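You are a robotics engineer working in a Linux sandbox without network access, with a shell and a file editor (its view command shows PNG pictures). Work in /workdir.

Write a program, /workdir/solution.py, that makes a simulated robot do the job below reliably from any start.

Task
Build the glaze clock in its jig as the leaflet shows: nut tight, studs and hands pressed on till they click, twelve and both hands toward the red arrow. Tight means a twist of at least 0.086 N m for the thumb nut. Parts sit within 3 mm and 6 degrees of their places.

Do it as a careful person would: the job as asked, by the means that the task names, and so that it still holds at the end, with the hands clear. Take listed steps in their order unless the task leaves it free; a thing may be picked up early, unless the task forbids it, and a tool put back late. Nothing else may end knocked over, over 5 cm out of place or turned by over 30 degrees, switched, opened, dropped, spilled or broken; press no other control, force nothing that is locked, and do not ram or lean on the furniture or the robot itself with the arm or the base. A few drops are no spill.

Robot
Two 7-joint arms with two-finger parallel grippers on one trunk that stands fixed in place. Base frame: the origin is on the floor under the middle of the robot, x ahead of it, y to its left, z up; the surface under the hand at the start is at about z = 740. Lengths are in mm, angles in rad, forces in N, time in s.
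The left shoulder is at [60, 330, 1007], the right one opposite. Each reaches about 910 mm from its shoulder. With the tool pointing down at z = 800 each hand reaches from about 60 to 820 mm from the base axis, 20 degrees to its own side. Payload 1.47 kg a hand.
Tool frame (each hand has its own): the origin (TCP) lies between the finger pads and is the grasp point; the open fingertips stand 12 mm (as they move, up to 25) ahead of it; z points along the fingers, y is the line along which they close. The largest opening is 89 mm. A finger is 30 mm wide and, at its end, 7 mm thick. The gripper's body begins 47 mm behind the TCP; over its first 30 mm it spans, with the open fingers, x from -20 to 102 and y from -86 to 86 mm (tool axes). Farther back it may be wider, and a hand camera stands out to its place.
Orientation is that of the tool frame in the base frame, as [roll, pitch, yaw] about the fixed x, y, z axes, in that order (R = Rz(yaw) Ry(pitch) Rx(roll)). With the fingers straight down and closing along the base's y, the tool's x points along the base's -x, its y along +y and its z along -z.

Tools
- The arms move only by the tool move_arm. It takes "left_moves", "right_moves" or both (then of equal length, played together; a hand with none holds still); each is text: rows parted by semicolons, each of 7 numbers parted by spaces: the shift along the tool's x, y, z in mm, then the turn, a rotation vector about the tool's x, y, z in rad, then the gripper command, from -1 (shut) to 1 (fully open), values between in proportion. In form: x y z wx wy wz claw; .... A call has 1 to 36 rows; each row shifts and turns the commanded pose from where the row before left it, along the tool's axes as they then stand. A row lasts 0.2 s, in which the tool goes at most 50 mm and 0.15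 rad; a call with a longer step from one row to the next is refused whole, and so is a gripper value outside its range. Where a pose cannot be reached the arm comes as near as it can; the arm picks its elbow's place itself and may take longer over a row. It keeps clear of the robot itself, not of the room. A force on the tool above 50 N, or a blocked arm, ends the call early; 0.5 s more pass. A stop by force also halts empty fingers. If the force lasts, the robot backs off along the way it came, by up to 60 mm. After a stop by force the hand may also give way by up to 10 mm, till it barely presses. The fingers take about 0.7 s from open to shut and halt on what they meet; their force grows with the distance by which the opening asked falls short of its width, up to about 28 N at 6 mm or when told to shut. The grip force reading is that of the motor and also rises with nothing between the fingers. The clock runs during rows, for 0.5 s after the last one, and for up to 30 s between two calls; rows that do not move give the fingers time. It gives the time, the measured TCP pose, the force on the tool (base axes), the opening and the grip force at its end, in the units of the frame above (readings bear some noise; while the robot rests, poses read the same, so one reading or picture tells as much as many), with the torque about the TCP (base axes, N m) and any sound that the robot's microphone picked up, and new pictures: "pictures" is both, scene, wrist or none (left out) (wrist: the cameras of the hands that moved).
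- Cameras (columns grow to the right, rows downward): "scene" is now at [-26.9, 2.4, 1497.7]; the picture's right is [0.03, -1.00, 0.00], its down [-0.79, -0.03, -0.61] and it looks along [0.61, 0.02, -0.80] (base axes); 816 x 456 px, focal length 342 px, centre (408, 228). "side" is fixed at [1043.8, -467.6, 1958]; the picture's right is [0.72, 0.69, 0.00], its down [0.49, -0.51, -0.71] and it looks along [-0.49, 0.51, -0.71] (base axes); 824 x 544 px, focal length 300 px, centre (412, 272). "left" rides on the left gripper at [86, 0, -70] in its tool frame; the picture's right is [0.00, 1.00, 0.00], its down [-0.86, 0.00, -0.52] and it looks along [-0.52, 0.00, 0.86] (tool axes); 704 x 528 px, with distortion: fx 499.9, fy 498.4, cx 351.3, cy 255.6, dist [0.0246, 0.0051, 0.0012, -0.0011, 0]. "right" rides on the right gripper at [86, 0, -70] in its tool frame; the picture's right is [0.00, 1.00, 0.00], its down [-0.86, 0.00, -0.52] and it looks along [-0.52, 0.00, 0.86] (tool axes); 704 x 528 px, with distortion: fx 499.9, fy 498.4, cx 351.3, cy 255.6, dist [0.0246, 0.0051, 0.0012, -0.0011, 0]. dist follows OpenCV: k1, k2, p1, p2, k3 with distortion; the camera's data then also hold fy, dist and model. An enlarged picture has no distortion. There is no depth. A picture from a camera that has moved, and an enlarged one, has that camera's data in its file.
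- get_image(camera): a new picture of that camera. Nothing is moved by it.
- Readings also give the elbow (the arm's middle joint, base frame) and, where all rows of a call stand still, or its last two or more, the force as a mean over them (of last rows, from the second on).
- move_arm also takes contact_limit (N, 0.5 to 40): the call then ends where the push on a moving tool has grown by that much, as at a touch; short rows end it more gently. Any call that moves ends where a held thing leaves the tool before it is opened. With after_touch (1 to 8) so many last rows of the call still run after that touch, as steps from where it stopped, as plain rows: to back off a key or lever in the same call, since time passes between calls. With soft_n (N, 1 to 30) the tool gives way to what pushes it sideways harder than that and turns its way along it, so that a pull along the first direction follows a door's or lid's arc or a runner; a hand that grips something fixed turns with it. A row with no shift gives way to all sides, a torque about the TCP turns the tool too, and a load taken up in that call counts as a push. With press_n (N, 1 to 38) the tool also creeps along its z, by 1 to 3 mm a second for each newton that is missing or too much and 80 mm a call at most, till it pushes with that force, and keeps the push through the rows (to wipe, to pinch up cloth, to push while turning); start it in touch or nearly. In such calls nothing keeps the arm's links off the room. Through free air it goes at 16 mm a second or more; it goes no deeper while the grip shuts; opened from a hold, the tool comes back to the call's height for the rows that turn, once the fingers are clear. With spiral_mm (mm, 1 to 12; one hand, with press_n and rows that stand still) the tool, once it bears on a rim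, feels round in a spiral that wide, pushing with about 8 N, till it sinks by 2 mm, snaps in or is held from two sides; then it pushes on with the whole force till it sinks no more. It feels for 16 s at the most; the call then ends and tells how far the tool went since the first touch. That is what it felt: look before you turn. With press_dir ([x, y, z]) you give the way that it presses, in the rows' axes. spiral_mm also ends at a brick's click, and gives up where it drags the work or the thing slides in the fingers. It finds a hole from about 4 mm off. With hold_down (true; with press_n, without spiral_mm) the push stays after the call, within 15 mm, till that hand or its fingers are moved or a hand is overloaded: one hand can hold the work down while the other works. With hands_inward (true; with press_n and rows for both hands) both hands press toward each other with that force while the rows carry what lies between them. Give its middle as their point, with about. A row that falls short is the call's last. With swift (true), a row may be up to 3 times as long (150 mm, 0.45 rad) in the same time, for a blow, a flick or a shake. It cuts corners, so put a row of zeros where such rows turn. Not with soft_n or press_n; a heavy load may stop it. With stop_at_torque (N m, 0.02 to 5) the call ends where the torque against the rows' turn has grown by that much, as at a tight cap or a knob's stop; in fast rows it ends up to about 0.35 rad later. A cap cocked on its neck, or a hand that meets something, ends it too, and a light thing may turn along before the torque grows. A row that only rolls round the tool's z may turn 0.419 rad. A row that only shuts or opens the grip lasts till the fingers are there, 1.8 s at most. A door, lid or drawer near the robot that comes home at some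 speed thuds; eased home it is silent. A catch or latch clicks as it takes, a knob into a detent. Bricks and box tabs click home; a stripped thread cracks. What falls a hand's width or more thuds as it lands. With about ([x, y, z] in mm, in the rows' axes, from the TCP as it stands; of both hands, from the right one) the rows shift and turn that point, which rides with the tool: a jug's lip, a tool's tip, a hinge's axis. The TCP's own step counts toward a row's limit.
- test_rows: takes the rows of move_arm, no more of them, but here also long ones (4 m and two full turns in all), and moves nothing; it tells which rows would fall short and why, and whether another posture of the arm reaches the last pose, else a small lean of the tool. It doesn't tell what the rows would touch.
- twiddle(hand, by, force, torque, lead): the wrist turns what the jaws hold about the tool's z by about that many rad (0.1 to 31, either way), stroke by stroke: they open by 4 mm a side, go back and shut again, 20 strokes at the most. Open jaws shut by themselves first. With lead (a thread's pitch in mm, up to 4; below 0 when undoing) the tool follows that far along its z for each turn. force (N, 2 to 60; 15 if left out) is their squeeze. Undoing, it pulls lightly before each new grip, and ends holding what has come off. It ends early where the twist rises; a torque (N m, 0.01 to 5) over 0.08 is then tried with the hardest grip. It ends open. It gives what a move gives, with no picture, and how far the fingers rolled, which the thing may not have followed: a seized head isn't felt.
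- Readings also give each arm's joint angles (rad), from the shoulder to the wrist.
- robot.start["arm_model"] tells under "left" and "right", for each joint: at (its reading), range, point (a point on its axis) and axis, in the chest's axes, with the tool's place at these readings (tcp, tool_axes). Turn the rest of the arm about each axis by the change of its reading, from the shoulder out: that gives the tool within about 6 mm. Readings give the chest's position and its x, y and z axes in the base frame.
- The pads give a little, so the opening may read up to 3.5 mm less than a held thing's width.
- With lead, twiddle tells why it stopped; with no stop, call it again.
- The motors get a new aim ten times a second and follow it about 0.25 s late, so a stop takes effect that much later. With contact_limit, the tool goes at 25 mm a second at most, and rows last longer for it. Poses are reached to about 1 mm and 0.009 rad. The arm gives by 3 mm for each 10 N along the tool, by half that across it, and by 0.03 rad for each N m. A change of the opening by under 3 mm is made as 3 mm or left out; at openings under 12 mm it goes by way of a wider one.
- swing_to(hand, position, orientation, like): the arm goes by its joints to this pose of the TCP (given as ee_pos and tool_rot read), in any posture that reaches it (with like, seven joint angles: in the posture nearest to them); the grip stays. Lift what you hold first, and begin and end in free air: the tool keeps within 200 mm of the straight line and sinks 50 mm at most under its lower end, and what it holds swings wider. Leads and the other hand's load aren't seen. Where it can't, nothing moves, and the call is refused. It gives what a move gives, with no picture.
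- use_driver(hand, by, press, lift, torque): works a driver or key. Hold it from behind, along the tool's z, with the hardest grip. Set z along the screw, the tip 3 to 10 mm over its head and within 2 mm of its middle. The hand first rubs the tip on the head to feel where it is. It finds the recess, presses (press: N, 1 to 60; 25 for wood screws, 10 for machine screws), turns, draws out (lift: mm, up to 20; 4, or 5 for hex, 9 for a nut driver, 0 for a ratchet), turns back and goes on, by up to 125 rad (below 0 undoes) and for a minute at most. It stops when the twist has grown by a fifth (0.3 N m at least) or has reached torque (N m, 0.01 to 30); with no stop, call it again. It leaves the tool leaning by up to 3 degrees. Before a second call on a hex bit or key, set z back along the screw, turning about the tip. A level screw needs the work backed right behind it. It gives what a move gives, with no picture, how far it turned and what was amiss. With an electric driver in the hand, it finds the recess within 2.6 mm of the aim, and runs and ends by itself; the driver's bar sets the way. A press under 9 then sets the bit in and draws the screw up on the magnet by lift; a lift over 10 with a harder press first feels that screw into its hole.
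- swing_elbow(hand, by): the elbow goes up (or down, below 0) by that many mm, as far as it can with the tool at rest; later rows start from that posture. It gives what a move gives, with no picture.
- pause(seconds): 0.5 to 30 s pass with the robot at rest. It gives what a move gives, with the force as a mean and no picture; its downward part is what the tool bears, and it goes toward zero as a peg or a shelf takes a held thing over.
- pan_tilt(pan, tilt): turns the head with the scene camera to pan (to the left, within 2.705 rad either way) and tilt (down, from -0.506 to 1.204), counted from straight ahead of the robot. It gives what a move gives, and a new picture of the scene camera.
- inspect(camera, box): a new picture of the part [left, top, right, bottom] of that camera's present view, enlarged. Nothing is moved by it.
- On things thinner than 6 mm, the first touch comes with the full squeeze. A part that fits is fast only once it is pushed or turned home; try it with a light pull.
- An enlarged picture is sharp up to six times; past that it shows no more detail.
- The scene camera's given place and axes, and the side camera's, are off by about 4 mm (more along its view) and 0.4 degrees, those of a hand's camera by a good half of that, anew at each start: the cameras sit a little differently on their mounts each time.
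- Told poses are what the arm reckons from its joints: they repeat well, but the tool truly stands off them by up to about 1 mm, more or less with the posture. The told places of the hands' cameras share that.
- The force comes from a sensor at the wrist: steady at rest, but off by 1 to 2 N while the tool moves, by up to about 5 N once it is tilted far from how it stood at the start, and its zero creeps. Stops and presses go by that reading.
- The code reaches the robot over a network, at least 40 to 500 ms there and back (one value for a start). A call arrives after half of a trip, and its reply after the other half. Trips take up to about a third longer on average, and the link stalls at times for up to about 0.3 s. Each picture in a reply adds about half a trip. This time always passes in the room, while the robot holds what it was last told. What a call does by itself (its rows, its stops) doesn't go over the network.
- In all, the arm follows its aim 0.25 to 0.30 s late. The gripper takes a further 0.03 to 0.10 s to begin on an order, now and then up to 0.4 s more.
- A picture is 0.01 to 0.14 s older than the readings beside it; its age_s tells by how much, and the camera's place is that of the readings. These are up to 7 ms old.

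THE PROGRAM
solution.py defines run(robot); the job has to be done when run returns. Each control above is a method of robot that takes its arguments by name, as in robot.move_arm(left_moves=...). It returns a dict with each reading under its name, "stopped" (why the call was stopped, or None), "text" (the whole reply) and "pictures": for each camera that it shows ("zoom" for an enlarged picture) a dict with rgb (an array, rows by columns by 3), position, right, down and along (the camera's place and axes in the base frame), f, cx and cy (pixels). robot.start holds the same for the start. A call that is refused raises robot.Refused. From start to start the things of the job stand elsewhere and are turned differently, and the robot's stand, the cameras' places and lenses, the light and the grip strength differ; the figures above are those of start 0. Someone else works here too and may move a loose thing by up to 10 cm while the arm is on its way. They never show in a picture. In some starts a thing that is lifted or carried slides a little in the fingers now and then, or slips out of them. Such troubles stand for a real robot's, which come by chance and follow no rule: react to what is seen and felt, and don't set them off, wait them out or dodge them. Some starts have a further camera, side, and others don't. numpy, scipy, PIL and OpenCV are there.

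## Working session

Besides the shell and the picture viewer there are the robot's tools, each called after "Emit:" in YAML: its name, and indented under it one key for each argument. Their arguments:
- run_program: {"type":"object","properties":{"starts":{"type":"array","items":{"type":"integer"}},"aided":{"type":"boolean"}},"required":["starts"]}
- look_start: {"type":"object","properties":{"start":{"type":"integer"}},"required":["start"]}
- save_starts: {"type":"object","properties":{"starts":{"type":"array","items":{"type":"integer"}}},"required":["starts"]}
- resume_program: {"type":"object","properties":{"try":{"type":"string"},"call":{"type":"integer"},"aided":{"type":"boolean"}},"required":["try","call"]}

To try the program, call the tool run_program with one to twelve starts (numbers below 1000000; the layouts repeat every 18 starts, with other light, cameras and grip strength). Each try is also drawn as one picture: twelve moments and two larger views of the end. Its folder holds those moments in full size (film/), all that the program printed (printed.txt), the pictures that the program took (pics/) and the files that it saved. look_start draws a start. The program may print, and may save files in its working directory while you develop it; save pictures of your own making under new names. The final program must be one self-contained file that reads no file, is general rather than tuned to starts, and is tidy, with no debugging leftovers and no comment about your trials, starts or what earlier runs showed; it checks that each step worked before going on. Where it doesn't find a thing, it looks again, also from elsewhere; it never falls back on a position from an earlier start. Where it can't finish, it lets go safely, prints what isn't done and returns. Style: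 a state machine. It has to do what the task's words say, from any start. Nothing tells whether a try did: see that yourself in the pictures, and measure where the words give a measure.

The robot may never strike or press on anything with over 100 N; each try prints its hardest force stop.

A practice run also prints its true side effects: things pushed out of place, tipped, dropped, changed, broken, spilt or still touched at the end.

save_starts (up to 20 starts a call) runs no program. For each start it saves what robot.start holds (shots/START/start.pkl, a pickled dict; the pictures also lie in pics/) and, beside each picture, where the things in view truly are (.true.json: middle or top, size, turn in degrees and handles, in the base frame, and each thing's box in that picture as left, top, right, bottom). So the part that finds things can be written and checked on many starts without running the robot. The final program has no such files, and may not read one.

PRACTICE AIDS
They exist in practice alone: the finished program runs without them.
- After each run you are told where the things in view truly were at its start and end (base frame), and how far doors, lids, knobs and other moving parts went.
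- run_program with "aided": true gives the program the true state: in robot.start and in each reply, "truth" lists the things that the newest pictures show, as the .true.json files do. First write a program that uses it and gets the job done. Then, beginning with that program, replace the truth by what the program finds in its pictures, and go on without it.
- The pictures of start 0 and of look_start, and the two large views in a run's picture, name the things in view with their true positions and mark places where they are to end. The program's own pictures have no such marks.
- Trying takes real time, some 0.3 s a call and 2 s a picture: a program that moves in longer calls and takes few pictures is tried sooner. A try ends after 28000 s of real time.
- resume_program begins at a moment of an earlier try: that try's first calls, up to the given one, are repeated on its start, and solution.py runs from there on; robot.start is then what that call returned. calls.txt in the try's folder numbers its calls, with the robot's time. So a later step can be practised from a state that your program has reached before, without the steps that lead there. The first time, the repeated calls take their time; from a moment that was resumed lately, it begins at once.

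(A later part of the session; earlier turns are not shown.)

```bash
cd /workdir && cat src/75_handling.py
```

```text
# --------------------------------------------------------------------------
# Ways of taking a part
# --------------------------------------------------------------------------

@dataclass(eq=False)
class Grip:
    """A pose of the tool in which its fingers shut on a part."""
    cost: float
    arm: Arm
    tool: np.ndarray
    width: float
    gap: float = 10.0             # how much wider than the part the fingers come down
    slide: float = 0.0            # they come down that far along the tool's x, and slide back
    goal: np.ndarray = None       # the tool's pose with the part in its place

    @property
    def opening(self):
        return self.width + self.gap

    def landing(self, tool):
        return tool @ pose(self.slide * X)


def fingers_at(point, yaw, width, pitch=0.0, along=0.0):
    """The tool whose fingertips reach down to a point's height, and lie over it that far along x."""
    rotation = pointing_down(yaw, pitch)
    rise = FINGER_HALF_WIDTH * abs(math.sin(pitch)) + along * math.sin(pitch)
    return pose(point + rise * Z - rotation @ (along, 0, tip_ahead(width)), rotation)


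def strain(arm, tool):
    """A cost for rolling the wrist far from the middle of its range."""
    return 0.3 * arm.posture(tool)[1] ** 2


def movement_grips(arms, frame, seat):
    """By the bush."""
    for arm, yaw in product(arms, all_yaws(30)):
        grip = fingers_at((CASE_HEIGHT + 3) * Z, yaw, 2 * BUSH_RADIUS)
        yield Grip(strain(arm, frame @ grip) + strain(arm, seat @ grip) + 3 * arms.index(arm), arm,
                   frame @ grip, 2 * BUSH_RADIUS, 16, goal=seat @ grip)


def face_grips(arms, frame, seat):
    """By the rim."""
    width = RIM_OUTSIDE - RIM_INSIDE
    for arm, at, side in product(arms, all_yaws(15), (1, -1)):
        grip = fingers_at((RIM_INSIDE + width / 2) * toward(at) + 1.5 * Z, at + side * math.pi / 2,
                          width)
        yield Grip(strain(arm, frame @ grip) + strain(arm, seat @ grip) + 3 * arms.index(arm), arm,
                   frame @ grip, width, 16, goal=seat @ grip)


def fitting_grips(arms, fitting, frame, seat, lowest):
    """By the hub, with a blade between the fingers; the fingertips stay above lowest."""
    width = 2 * fitting.radius
    tips = max(fitting.tips, lowest - frame[2, 3])
    for arm, pitch in product(arms, (0, 0.1, 0.2, 0.3)):
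        if fitting.blade:
            yaws = [(yaw_of(frame) + flip, yaw_of(seat) + flip) for flip in (0, math.pi)]
        else:
            yaws = [(arm.facing(place(frame)) + roll, arm.facing(place(seat)))
                    for roll in all_yaws(20)]
        for pair in yaws:
            tool, goal = [fingers_at(place(end) + tips * Z, yaw, width, pitch, -9 * (pitch > 0))
                          for end, yaw in zip((frame, seat), pair)]
            yield Grip(strain(arm, tool) + strain(arm, goal) + 12 * pitch + 0.5 * arms.index(arm),
                       arm, tool, width, goal=goal)


def peg_grip(arm, frame, floor):
    """A lying stud by its peg, with the shoulder against the fingers' edges."""
    tool = fingers_at(at_height(place(frame), floor + 2.5), heading(-frame[:3, 2]), 2 * PEG_RADIUS,
                      along=0.8 - FINGER_HALF_WIDTH)
    return Grip(-6, arm, tool, 2 * PEG_RADIUS, gap=5, slide=3.6)


def head_grips(arms, frame, floor):
    """A stud in any pose, only to lay it down elsewhere; best across its axis."""
    stances = [(0, along) for along in (0, 5, -5, 9, -9)] + [
        (side * pitch, -side * along) for side in (1, -1)
        for pitch, along in ((0.17, 4), (0.17, 9), (0.35, 11), (0.52, 12.5), (0.75, 14.5))]
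    middle, axis = apply(frame, STUD_MIDDLE), frame[:3, 2]
    for yaw in heading(axis) + all_yaws(15):
        across = toward(yaw + math.pi / 2)
        reach = (apply(frame, STUD_POINTS) - middle) @ across
        centre = middle + across * (reach.max() + reach.min()) / 2
        skew = math.asin(min(abs(across @ axis), 1))
        for arm, (pitch, along) in product(arms, stances):
            tool = fingers_at(at_height(centre, floor + 1.8), yaw, np.ptp(reach), pitch, along)
            cost = (1.5 * abs(math.sin(2 * skew)) + 0.6 * skew + 3 * abs(pitch) + abs(along) / 12
                    + 0.5 * strain(arm, tool) + 0.7 * arms.index(arm))
            for gap, tight in ((9, 0), (5, 1.5)):
                yield Grip(cost + tight, arm, tool, np.ptp(reach), gap)


# --------------------------------------------------------------------------
# Taking parts, and setting them down
# --------------------------------------------------------------------------

class Handlers(Crew):
    """The crew, handling parts."""

    def room(self, tool, opening, without=(), heights=(0, 6, 14, 30, 50)):
        """How clear of things a hand stays as it comes straight down to a pose."""
        points = apply(tool, hand_points(opening)) + np.array(heights)[:, None, None] * Z
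        return min(self.bench.clearance(points, without).min(),
                   points[..., 2].min() - TABLE_Z + 5)

    def choose(self, part, grips):
        """The best of these grips: clear of things, in reach, and not one that has just failed."""
        best, least = None, math.inf
        for grip in sorted(grips, key=lambda grip: grip.cost):
            if grip.cost >= least:
                break
            ends = [tool for tool in (grip.tool, grip.goal) if tool is not None]
            if not all(grip.arm.nears(tool) for tool in ends):
                continue
            room = min(self.room(tool, grip.opening, (part,))
                       for tool in (grip.tool, grip.landing(grip.tool)))
            if grip.goal is not None and part is FACE:
                room = min(room, self.room(grip.goal, grip.opening, (part,)))
            failures = sum(np.abs(tool - grip.tool)[:3].max(0) @ (1, 1, 1, 0.05) < 0.8
                           for tool in self.failed_grips)
            cost = grip.cost + 0.45 * max(5 - room, 0) ** 2 + 4 * failures
            if room > -5 and cost < least and all(grip.arm.reaches(lifted(tool, up))
                                                  for tool in ends for up in (0, 60)):
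                best, least = grip, cost
                note(f"      grip cost {grip.cost:.1f} -> {cost:.1f} room {room:.1f} {grip.arm.side} slide {grip.slide} width {grip.width:.1f} gap {grip.gap} lean {np.linalg.norm(grip.arm.posture(grip.tool)[0]):.2f} roll {grip.arm.posture(grip.tool)[1]:.2f}")
        if best is None:
            raise Setback(f"no hand can get at the {part.name}")
        return best

    def shut_on(self, part, grip):
        """Shuts the fingers on a part, after a last look from just above it; gives the tool's pose."""
        arm, known = grip.arm, self.bench[part]
        wide = grip.opening + 28
        height = 30 if self.room(grip.tool, wide, (part,), (30, 45)) > 3 else 58
        self.travel(arm, lifted(grip.tool, height), wide)
        view = arm.view()
        turning = 0 if part in (WASHER, NUT) else 0.06
        fit = fit_outline([view], known, part.outline, [2, 2, 0, 0, 0, turning], [3, 2, 1, 0.5],
                          axes=np.eye(3))
        note("take " + part.name, view, fit, part.outline)
        note(f"      moved by {np.round(place(fit.frame) - place(known), 2)}")
        if fit.share < 0.35:
            raise Setback(f"the {part.name} is no longer where it was")
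        self.bench[part] = fit.frame
        self.failed_grips.append(grip.tool)
        tool = fit.frame @ inverse(known) @ grip.tool
        arm.opening = grip.opening
        arm.play([arm.aim])
        arm.move(lifted(grip.landing(tool), 20), step=CAREFUL)
        if arm.feel_to(grip.landing(tool)) > 2.5:
            raise Setback(f"the fingers met something beside the {part.name}")
        if grip.slide:
            arm.feel_to(tool)
        arm.grip(SHUT)
        if not arm.holds(grip.width):
            raise Setback(f"the fingers missed the {part.name}")
        return tool

    def take(self, part, grip):
        tool = self.shut_on(part, grip)
        grip.arm.load = Load(part, inverse(tool) @ self.bench.frames.pop(part), tool, grip.width)

    def check_load(self, arm):
        if not arm.holds(arm.load.width):
            raise Setback(f"the {arm.load.part.name} has left the fingers")

    def show_load(self, arm, seat, height):
        """Holds the load over its seat and measures how it lies in the fingers; gives the view."""
        load = arm.load
        self.travel(arm, lifted(seat, height) @ inverse(load.held))
        self.check_load(arm)
        view, tool = arm.view(), arm.tool
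        fits = [fit_outline([view], tool @ pose(slid * Z) @ load.held, load.part.outline,
                            load.part.play, [4, 2, 1, 0.5], axes=tool[:3, :3]) for slid in (0, 4, 8)]
        fit = fits[0] if fits[0].share > 0.7 else max(fits, key=lambda fit: fit.share)
        note("held " + load.part.name, view, fit, load.part.outline)
        note(f"      held change {np.round(place(inverse(tool) @ fit.frame) - place(load.held), 2)} {np.round(turn_vector((inverse(tool) @ fit.frame @ inverse(load.held))[:3, :3]), 3)}")
        if fit.share > 0.45:
            load.held = inverse(tool) @ fit.frame
        return view.less(load.part.solids(tool @ load.held))

    def lower(self, arm, seat, height):
        """Feels the load down onto its seat from that height; where it catches, it is eased about."""
        part, goal = arm.load.part, seat @ inverse(arm.load.held)

        def left():
            self.check_load(arm)
            note(f"      seat miss {np.round(place(arm.tool) - place(goal), 2)}")
            return arm.tool[2, 3] - goal[2, 3]

        arm.move(lifted(goal, height), step=CAREFUL)
        arm.feel_to(lifted(goal, -1.5), 3)
        for shift in (np.zeros(3), *ring(1.3, 5), *ring(2.4, 8)):
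            before = left()
            if before < part.caught:
                return
            arm.rub(place(goal) + shift)
            if part.caught < left() < before - 1.5:
                arm.feel_to(lifted(arm.aim, -1.5 - left()), 3)
        raise Setback(f"the {part.name} does not go into its place")

    def let_go(self, arm, gap=10.0):
        """Opens the fingers, notes where the load is left, and rises clear of it."""
        load = arm.load
        self.bench[load.part], arm.load = arm.tool @ load.held, None
        arm.grip(load.width + gap)
        arm.back_off(45 * Z)

    def lay_down(self, arm, tool, height=22.0):
        """Sets the load down with the tool in that pose, feeling its way from that height."""
        self.travel(arm, lifted(tool, height))
        arm.feel_to(tool, 3)
        self.let_go(arm, 6.0 if arm.load.part in STUDS else 10.0)

    def free_spots(self, near, picker):
        """Open places on the table where the picker can take a stud, the best first."""
        jig = self.bench[JIG]
        spots = at_height(grid(150, 420, 14) + jig[:2, 3] - (15, 0), TABLE_Z + 5)
        room = np.minimum(self.bench.clearance(spots),
                          np.linalg.norm(spots[:, :2] - jig[:2, 3], axis=1) - RIM_OUTSIDE - 8)
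        reach = np.linalg.norm((spots - picker.chain.shoulder)[:, :2], axis=1)
        cost = (np.linalg.norm(spots - near, axis=1) / 100 + np.maximum(56 - room, 0) / 4
                + np.maximum(np.abs(reach - 500) - 160, 0) / 5)
        return spots[np.argsort(cost)[:60]]

    def shift_stud(self, arm, picker):
        """Lays the held stud on its side in an open place, turned to suit the picker."""
        load = arm.load
        stud = load.source @ load.held
        body = np.concatenate([apply(load.held, STUD_POINTS), hand_points(load.width)])
        tipped = load.source[:3, :3]
        if abs(stud[2, 2]) > 0.8:
            tipped = tipped @ turn(-0.95 * np.sign(load.held[0, 3] + 1e-3) * Y)
        lowest = ((body - place(load.held)) @ tipped[2]).min()
        peg = heading(-tipped @ load.held[:3, 2])
        for spot in self.free_spots(place(stud), picker):
            ways = []
            for yaw in wrap(all_yaws(20)):
                rotation = turn(yaw * Z) @ tipped
                tool = pose(at_height(spot, TABLE_Z + 0.6 - lowest) - rotation @ place(load.held),
                            rotation)
                roll = abs(wrap(peg + yaw - picker.facing(spot)))
                ways.append((0.3 * abs(yaw) + strain(arm, tool) + 3 * max(roll - 1.9, 0), tool))
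            for cost, tool in sorted(ways, key=lambda way: way[0])[:6]:
                if (self.room(tool, load.width + 6) > 5
                        and arm.reaches(tool) and arm.reaches(lifted(tool, 60))):
                    return self.lay_down(arm, tool)
        raise Setback(f"there is no room to lay the {load.part.name} down")
```

```bash
cd /workdir && cat src/80_job.py
```

```text
# --------------------------------------------------------------------------
# The job, as a state machine
# --------------------------------------------------------------------------

NUT_PITCH = 1.0
NUT_TORQUE = 0.13                 # N m; safely over what counts as tight
SETBACKS_FOR_A_PART = 9
STEPS_FOR_A_PART = 80


class State(Enum):
    PREPARE = auto()
    SURVEY = auto()
    NEXT_PART = auto()
    LOCATE = auto()
    SEARCH = auto()
    FIT_MOVEMENT = auto()
    FIT_FACE = auto()
    TURN_FACE = auto()
    PUT_ON_FITTING = auto()
    TIGHTEN_NUT = auto()
    TAKE_STUD = auto()
    HAND_OVER = auto()
    PUT_IN_STUD = auto()
    PRESS_HOME = auto()
    PUSH_HOME = auto()
    CHECK_PART = auto()
    INSPECT = auto()
    RECOVER = auto()
    FINISH = auto()
    DONE = auto()


class Job:
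    """Each state has a method of its name, which does one step and gives the state to follow."""

    def __init__(self, robot):
        self.robot = robot
        self.crew = Handlers(robot)
        self.bench = self.crew.bench
        self.placer, self.picker = self.crew.arms
        self.part = None              # the part that is being worked on
        self.searched = False         # whether a search has just turned it up
        self.seat = None              # its place, once that has been chosen
        self.arm = None               # the arm that brings it there
        self.stance = None            # that arm's pose, once it has let go of it there
        self.clicks = 0               # the clicks that the arm had heard till then
        self.fast = False             # whether it has been felt or heard to go home
        self.steps, self.setbacks = Counter(), Counter()
        self.trouble, self.flaws = "it took too many tries", []

    def run(self):
        state = State.PREPARE
        while state is not State.DONE:
            self.steps[self.part] += 1
            if self.steps[self.part] == STEPS_FOR_A_PART:
                state = State.RECOVER
            note(f"== {state.name} {self.part.name if self.part else ''}")
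            try:
                state = getattr(self, state.name.lower())()
            except Setback as setback:
                note(f"!! {setback}")
                self.trouble = setback
                self.setbacks[self.part] += 1
                stuck = self.setbacks[self.part] > SETBACKS_FOR_A_PART + 3
                state = State.DONE if stuck else State.RECOVER
        self.report()

    def report(self):
        left = [part.name for part in LEAFLET_ORDER if part not in self.bench.fitted]
        if left:
            print(f"Not fitted: {', '.join(left)}; {self.trouble}.")
        elif self.flaws:
            print(f"All parts are on, but {'; '.join(self.flaws)}.")
        else:
            print("The clock is built.")

    # Getting to know the bench

    def prepare(self):
        for arm in self.crew.arms:
            arm.calibrate(self.robot.start["pictures"][arm.side])
        return State.SURVEY

    def survey(self):
        crew, bench = self.crew, self.bench
        for arm in crew.arms:
            arm.swing(crew.parking(arm, 1140.0))
        views = crew.scene_close_ups()
        plan = Plan(views, *bench.area(), TABLE_Z + 10, 4)
        bench.frames.clear()
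        for board in BOARDS:
            frame = board.find(plan, all_yaws(10), ~bench.cover(plan, margin=25))
            if frame is None:
                raise Setback(f"the {board.name} is not in view")
            bench[board] = frame
        bench.take_stock(views)
        told_jig = bench[JIG]
        near = [crew.measure_board(board) for board in reversed(BOARDS)]
        crew.correct(views, told_jig)
        bench.frames = {board: bench[board] for board in BOARDS}
        bench.take_stock(views)
        for view, board in zip(near, reversed(BOARDS)):
            bench.see_studs(view, place(bench[board]), 170)
        self.placer, self.picker = crew.nearest_first(place(bench[JIG]) + 20 * Y)
        return State.NEXT_PART

    def next_part(self):
        """Follows the leaflet; studs that the face would cover are laid aside before it goes on."""
        bench = self.bench
        part = next((part for part in LEAFLET_ORDER if part not in bench.fitted), None)
        if part is None:
            return State.INSPECT
        if part is FACE:
            part = next((stud for stud in STUDS if self.in_the_way(stud)), FACE)
        if part is not self.part:
            self.part, self.crew.failed_grips = part, []
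        self.stance, self.fast, self.searched = None, False, False
        if part is NUT and abs(bench.face_error()) > 0.035 and self.steps[NUT] < 12:
            return State.TURN_FACE
        return State.LOCATE

    def in_the_way(self, stud):
        bench = self.bench
        return (stud in bench.frames and self.setbacks[stud] < 3 and
                flat_distance(apply(bench[stud], STUD_MIDDLE), place(bench[JIG])) < RIM_OUTSIDE + 28)

    def handling(self):
        if self.part in STUDS:
            return State.TAKE_STUD
        return {MOVEMENT: State.FIT_MOVEMENT, FACE: State.FIT_FACE}.get(self.part,
                                                                        State.PUT_ON_FITTING)

    def locate(self):
        """Looks closely at the place where the part was last seen."""
        crew, bench, part = self.crew, self.bench, self.part
        if part not in bench.frames:
            return State.SEARCH
        known = bench[part]
        distance = {MOVEMENT: 220, FACE: 270}.get(part, 175)
        by_picker = part in STUDS and flat_distance(place(known), self.picker.chain.shoulder) < 740
        view = crew.look(place(known), distance, [self.picker, self.placer] if by_picker else None)
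        seen = part.measure(view, known) if part in FITTINGS else Sighting()
        if seen.merit < 0.6:
            seen = bench.see(view, part, place(known), 150 if part is FACE else 115)
        expected = seen.merit and flat_distance(place(seen.frame), place(known)) < 25
        trusted = self.searched or expected and self.setbacks[part] < 2
        if seen.merit < ((0.35 if trusted else 0.7) if part in STUDS else 0.5):
            note("not seen " + part.name, view)
            if self.searched:
                raise Setback(f"the {part.name} does not show from near")
            return State.SEARCH
        bench[part] = seen.frame
        note("located " + part.name, view, bench[part], part.outline)
        if part not in STUDS and STUDS[-1] not in bench.fitted:
            bench.see_studs(view, place(bench[part]), 150)
        return self.handling()

    def search(self):
        """Looks over the whole table with the hands' cameras, from the last known place outward."""
        crew, bench, part = self.crew, self.bench, self.part
        jig = place(bench[JIG])
        last = place(bench.frames.pop(part)) if part in bench.frames else jig
        shift = 35 * toward(2.4 * self.setbacks[part])
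        points = [at_height(jig + shift + (x, y, 0), TABLE_Z + 40) for x in (-130, 50)
                  for y in range(-420, 421, 210)]
        best = Sighting()
        for point in [last, *sorted(points, key=lambda point: flat_distance(point, last))]:
            try:
                view = crew.look(bench.on_floor(point), 310)
            except OutOfReach:
                continue
            seen = bench.see(view, part, point, 230)
            note(f"search {part.name}", view, seen.frame, part.outline)
            if seen.merit:
                seen.merit -= 0.12 * sum(flat_distance(place(tool), place(seen.frame)) < 25
                                         for tool in crew.failed_grips)
            best = max(best, seen, key=lambda sighting: sighting.merit)
            if best.merit > (0.78 if part in STUDS else 0.6):
                break
        if best.merit < 0.35:
            raise Setback(f"the {part.name} is nowhere to be seen")
        bench[part], self.searched = best.frame, True
        return State.LOCATE

    # The movement and the face

    def fit_movement(self):
        crew, bench = self.crew, self.bench
        seat = bench[JIG]
        grip = crew.choose(MOVEMENT, movement_grips([self.placer, self.picker], bench[MOVEMENT], seat))
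        arm = grip.arm
        crew.take(MOVEMENT, grip)
        crew.show_load(arm, seat, 24)
        crew.lower(arm, seat, 18)
        crew.let_go(arm, 16)
        views = []
        for roll in (0.5, -1.0):
            crew.travel(arm, pose(place(seat) + 125 * Z,
                                  pointing_down(arm.facing(place(seat)) + arm.sign * roll)),
                        FULL_OPENING)
            views.append(arm.view())
        fit = fit_outline(views, seat, MOVEMENT.outline, [2, 2, 3, 0, 0, .05], [4, 2, 1, 0.5])
        note("seated movement", views[0], fit, MOVEMENT.outline)
        if fit.share < 0.55 or not lies_near(fit.frame, seat, 2.5, 0.06):
            raise Setback("the movement does not sit in the jig")
        bench[MOVEMENT] = pose(at_height(place(fit.frame), seat[2, 3]), fit.frame[:3, :3])
        bench.fitted.append(MOVEMENT)
        for view in views:
            bench.see_studs(view, place(seat), 150)
        return State.NEXT_PART

    def fit_face(self):
        crew, bench = self.crew, self.bench
        seat = flat_pose(place(bench[MOVEMENT]) + (CASE_HEIGHT + DIAL_THICKNESS) * Z,
                         yaw_of(bench[JIG]))
        grip = crew.choose(FACE, face_grips([self.placer, self.picker], bench[FACE], seat))
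        arm, over_pin = grip.arm, PIN_TOP - CASE_HEIGHT
        crew.take(FACE, grip)
        crew.show_load(arm, seat, over_pin + 10)
        crew.lower(arm, seat, over_pin + 3)
        crew.let_go(arm, 14)
        view = crew.look(place(seat), 200, [arm])
        fit = fit_outline([view], seat, FACE.outline, [2, 2, 4, .05, .05, .05], [5, 3, 2, 1, 0.5])
        note("seated face", view, fit, FACE.outline)
        if fit.share < 0.55 or not lies_near(fit.frame, seat, 3.5, 0.06):
            raise Setback("the face does not sit on the movement")
        bench[FACE] = upright(fit.frame)
        bench.fitted.append(FACE)
        note(f"      face error {bench.face_error():.3f}")
        return State.NEXT_PART

    def turn_face(self):
        """Turns the loose face on the shaft by its rim, till its twelve points to the arrow."""
        crew, bench = self.crew, self.bench
        seat = flat_pose(place(bench[FACE]), yaw_of(bench[JIG]))
        grip = crew.choose(FACE, face_grips([self.placer, self.picker], bench[FACE], seat))
        arm, tool = grip.arm, crew.shut_on(FACE, grip)
        arm.feel_to(pose(place(bench[FACE]), seat[:3, :3]) @ inverse(bench[FACE]) @ tool)
        arm.grip(grip.opening)
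        arm.back_off(45 * Z)
        crew.measure_face(crew.look(place(seat), 200, [arm]), bench.fitted)
        return State.NEXT_PART

    # The washer, the nut and the hands

    def bring_to_seat(self, arm, height):
        """Sets the load on its seat on the face, where it may first touch from that height."""
        crew, bench = self.crew, self.bench
        crew.measure_face(crew.show_load(arm, self.seat, height + 12), bench.fitted)
        self.seat = pose(bench.seat_on_face(self.part), self.seat[:3, :3])
        self.arm, self.clicks = arm, arm.clicks
        crew.lower(arm, self.seat, height + 3)

    def leave_on_seat(self):
        self.stance = self.arm.aim
        self.crew.let_go(self.arm, 6.0 if self.part in STUDS else 10.0)

    def put_on_fitting(self):
        crew, bench, part = self.crew, self.bench, self.part
        seat = flat_pose(bench.seat_on_face(part), yaw_of(bench[JIG]))
        floor = bench.on_floor(place(bench[part]))[2]
        grip = crew.choose(part, fitting_grips(crew.nearest_first(place(bench[part])), part,
                                               bench[part], seat, floor + 0.3))
        crew.take(part, grip)
        self.seat = grip.goal @ grip.arm.load.held
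        self.bring_to_seat(grip.arm, bench[MOVEMENT][2, 3] + PIN_TOP - seat[2, 3])
        if part.blade:
            return State.PRESS_HOME
        if part is NUT:
            grip.arm.press(4)
        self.leave_on_seat()
        self.fast = part is WASHER
        return State.TIGHTEN_NUT if part is NUT else State.CHECK_PART

    def tighten_nut(self):
        """Runs the nut down, two turns at a time, till the twist tells that it is tight."""
        crew, middle = self.crew, place(self.seat)
        ways = [(arm, fingers_at(middle + 3 * Z, arm.facing(middle), 2 * NUT.radius))
                for arm in (self.arm, crew.other(self.arm))]
        self.arm, self.stance = next((way for way in ways if way[0].reaches(way[1], 30)), ways[0])
        arm = self.arm
        crew.travel(arm, lifted(self.stance, 35), 2 * NUT.radius + 10)
        for _ in range(7):
            if arm.feel_to(pose(place(self.stance), arm.aim[:3, :3])) > 3:
                raise Setback("the fingers met something beside the nut")
            reply = arm.call("twiddle", hand=arm.side, by=2 * math.tau, force=15, torque=NUT_TORQUE,
                             lead=NUT_PITCH)
            arm.aim, arm.opening = arm.tool, arm.width
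            if "rose to the torque" in reply["text"]:
                self.fast = True
                arm.back_off(45 * Z)
                return State.CHECK_PART
        raise Setback("the nut does not come tight")

    # The studs

    def take_stud(self):
        """Takes the stud by its peg if that can be done, and else lays it where it can."""
        crew, bench, stud = self.crew, self.bench, self.part
        frame = bench[stud]
        floor = bench.on_floor(place(frame))[2]
        grips = list(head_grips([self.picker, self.placer], frame, floor))
        if abs(frame[2, 2]) < 0.15 and NUT in bench.fitted:
            grips.append(peg_grip(self.picker, frame, floor))
        grip = crew.choose(stud, grips)
        crew.take(stud, grip)
        if grip.slide:
            grip.arm.load.held = pose((-FINGER_HALF_WIDTH, 0, grip.arm.load.held[2, 3]),
                                      turn(-math.pi / 2 * Y))
            return State.HAND_OVER
        crew.shift_stud(grip.arm, self.picker)
        return State.NEXT_PART

    def stud_stance(self):
        """The stud's seat, and how the placer has to hold it to keep clear of the rim."""
        bench, arm = self.bench, self.placer
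        hole = bench.seat_on_face(self.part)
        outward = heading(hole - place(bench[FACE]))
        ways = []
        for yaw, along in ((outward, 5), (outward + math.pi, -5)):
            seat = flat_pose(hole, yaw)
            held = pose((along, 0, tip_ahead(2 * STUD_RADIUS) + 3.0), PEG_DOWN)
            tool = seat @ inverse(held)
            if arm.reaches(tool) and arm.reaches(lifted(tool, 50)):
                cramped = max(12 - self.crew.room(tool, 22, (FACE, *STUDS)), 0)
                ways.append((strain(arm, tool) + cramped, seat, held))
        if not ways:
            raise Setback(f"the hole for the {self.part.name} is out of reach")
        return min(ways, key=lambda way: way[0])[1:]

    def hand_over(self):
        """The picker offers the head, and the placer takes it from behind, crosswise."""
        crew, picker, placer, stud = self.crew, self.picker, self.placer, self.part
        self.seat, held = self.stud_stance()
        side = placer.sign
        to_peg, picker_z = unit([0, -side, -1]), unit([0, side, -1])
        spot = place(self.bench[JIG]) + (-30, -side * 135, 70)
        offer = pose((0, 0, 0), np.c_[to_peg, np.cross(picker_z, to_peg), picker_z])
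        crew.travel(picker, shifted(offer, spot - apply(offer, place(picker.load.held))))
        crew.check_load(picker)
        frame = pose(place(picker.tool @ picker.load.held),
                     np.c_[X, np.cross(-to_peg, X), -to_peg])
        tool = frame @ inverse(held)
        crew.go(placer, shifted(tool, -80 * to_peg), 44)
        placer.move(shifted(tool, -30 * to_peg), step=CAREFUL)
        view = placer.view()
        fit = fit_outline([view], frame, head_outline, [2, 2, 1, .05, .05, 0], [4, 2, 1, 0.5])
        note("offered " + stud.name, view, fit, head_outline)
        note(f"      offer change {np.round(place(inverse(frame) @ fit.frame), 2)} {np.round(turn_vector((inverse(frame) @ fit.frame)[:3, :3]), 3)}")
        crew.check_load(picker)
        if fit.share > 0.35:
            tool = fit.frame @ inverse(held)
        placer.move(tool @ pose(-15 * Z), step=CAREFUL, opening=28)
        if placer.feel_to(tool) > 3:
            raise Setback(f"the fingers met the {stud.name} too soon")
        placer.grip(SHUT)
        if not placer.holds(2 * STUD_RADIUS):
            raise Setback(f"the {stud.name} was missed in the air")
        picker.grip(16)
        picker.load = None
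        placer.load = Load(stud, held, placer.tool, 2 * STUD_RADIUS)
        placer.move(placer.aim @ pose(-25 * Z), step=CAREFUL)
        picker.move(picker.aim @ pose(-50 * Z))
        return State.PUT_IN_STUD

    def put_in_stud(self):
        self.bring_to_seat(self.placer, PEG_LENGTH + 1)
        return State.PRESS_HOME

    # Making a part fast, and checking it

    def press_home(self):
        """Presses the held part in, no harder than it takes to make it click."""
        arm = self.arm
        for force in (12, 17, 22):
            if arm.clicks == self.clicks:
                arm.press(force)
                note(f"      seat miss {np.round(place(arm.tool @ arm.load.held) - place(self.seat), 2)}")
        self.fast = arm.clicks > self.clicks
        self.leave_on_seat()
        return State.CHECK_PART

    def push_home(self):
        """Pushes on top of a part with the shut fingertips, where a grip slid on it."""
        arm, part = self.arm, self.part
        top = place(self.seat) + (STUD_TOP if part in STUDS else part.height) * Z
        tool = fingers_at(top, yaw_of(self.stance), 0,
                          along=place(inverse(self.stance) @ self.seat)[0])
        self.crew.travel(arm, lifted(tool, 30), SHUT)
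        arm.move(lifted(tool, 12), step=CAREFUL)
        arm.feel_to(lifted(tool, -2), 3)
        note(f"      top at {arm.tool[2, 3] - tool[2, 3]:.1f}")
        for force in (20, 28, 36):
            if arm.clicks == self.clicks:
                arm.press(force)
        note(f"      top at {arm.tool[2, 3] - tool[2, 3]:.1f}")
        self.fast = arm.clicks > self.clicks or abs(arm.tool[2, 3] - tool[2, 3]) < 1.5
        arm.back_off(45 * Z)
        return State.CHECK_PART

    def check_part(self):
        """Looks whether the part sits on its seat, and goes on only if it is fast there."""
        crew, bench, part = self.crew, self.bench, self.part
        crew.travel(self.arm, lifted(self.stance, 50), 50)
        view = self.arm.view()
        bench[part] = self.seat
        crew.measure_face(view, [*bench.fitted, part])
        self.seat = pose(bench.seat_on_face(part), self.seat[:3, :3])
        fit = part.fit_seated(view, self.seat)
        note("check " + part.name, view, fit, part.outline)
        note(f"      sits {np.round(place(fit.frame) - place(self.seat), 2)} {yaw_of(inverse(self.seat) @ fit.frame):.3f}")
        shown, proud = fit.share > 0.45, fit.frame[2, 3] - self.seat[2, 3]
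        if self.fast and not (shown and proud > 2.5):
            bench[part] = self.seat
            bench.fitted.append(part)
            return State.NEXT_PART
        self.fast = False
        if shown and part is not WASHER and proud < part.caught + 1:
            return State.TIGHTEN_NUT if part is NUT else State.PUSH_HOME
        bench[part], self.stance = fit.frame if shown else self.seat, None
        raise Setback(f"the {part.name} does not sit in its place")

    def inspect(self):
        """A last look at the whole clock."""
        crew, bench = self.crew, self.bench
        view = crew.look(place(bench[FACE]), 220, [self.placer, self.picker])
        crew.measure_face(view, bench.fitted)
        if abs(bench.face_error()) > 0.1:
            self.flaws.append("the twelve does not point to the arrow")
        for hand in (HOUR_HAND, MINUTE_HAND):
            fit = hand.fit_seated(view, flat_pose(bench.seat_on_face(hand), yaw_of(bench[JIG])))
            note("final " + hand.name, view, fit, hand.outline)
            note(f"      yaw {wrap(yaw_of(fit.frame) - yaw_of(bench[JIG])):.3f}")
            if fit.share > 0.5 and abs(wrap(yaw_of(fit.frame) - yaw_of(bench[JIG]))) > 0.1:
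                self.flaws.append(f"the {hand.name} does not point to the arrow")
        return State.FINISH

    # When a step has not worked

    def recover(self):
        """Brings the hands clear, and puts down what they still hold."""
        crew, bench = self.crew, self.bench
        for arm in (self.placer, self.picker):
            arm.aim = arm.tool
            if arm.load and arm.width < 1.5:
                below = bench.on_floor(place(arm.aim @ arm.load.held))
                bench[arm.load.part], arm.load = pose(below), None
            if not arm.load:
                arm.grip(min(arm.width + 6, FULL_OPENING))
            arm.back_off(40 * (Z if arm.aim[2, 2] < -0.9 else -arm.aim[:3, 2]))
        for arm in (self.placer, self.picker):
            if arm.load and arm.load.part in STUDS:
                crew.shift_stud(arm, self.picker)
            elif arm.load:
                crew.lay_down(arm, arm.load.source, 45)
        if (self.setbacks[self.part] > SETBACKS_FOR_A_PART
                or self.steps[self.part] >= STEPS_FOR_A_PART):
            return State.FINISH
        if self.part is None:
            return State.SURVEY
        released = self.stance is not None and self.part not in bench.fitted
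        return State.CHECK_PART if released else State.NEXT_PART

    def finish(self):
        for arm in self.crew.arms:
            self.crew.park(arm)
        return State.DONE


def lies_near(frame, seat, distance, angle):
    off = inverse(seat) @ frame
    return np.linalg.norm(place(off)) < distance and np.linalg.norm(turn_vector(off[:3, :3])) < angle


def run(robot):
    Job(robot).run()
```

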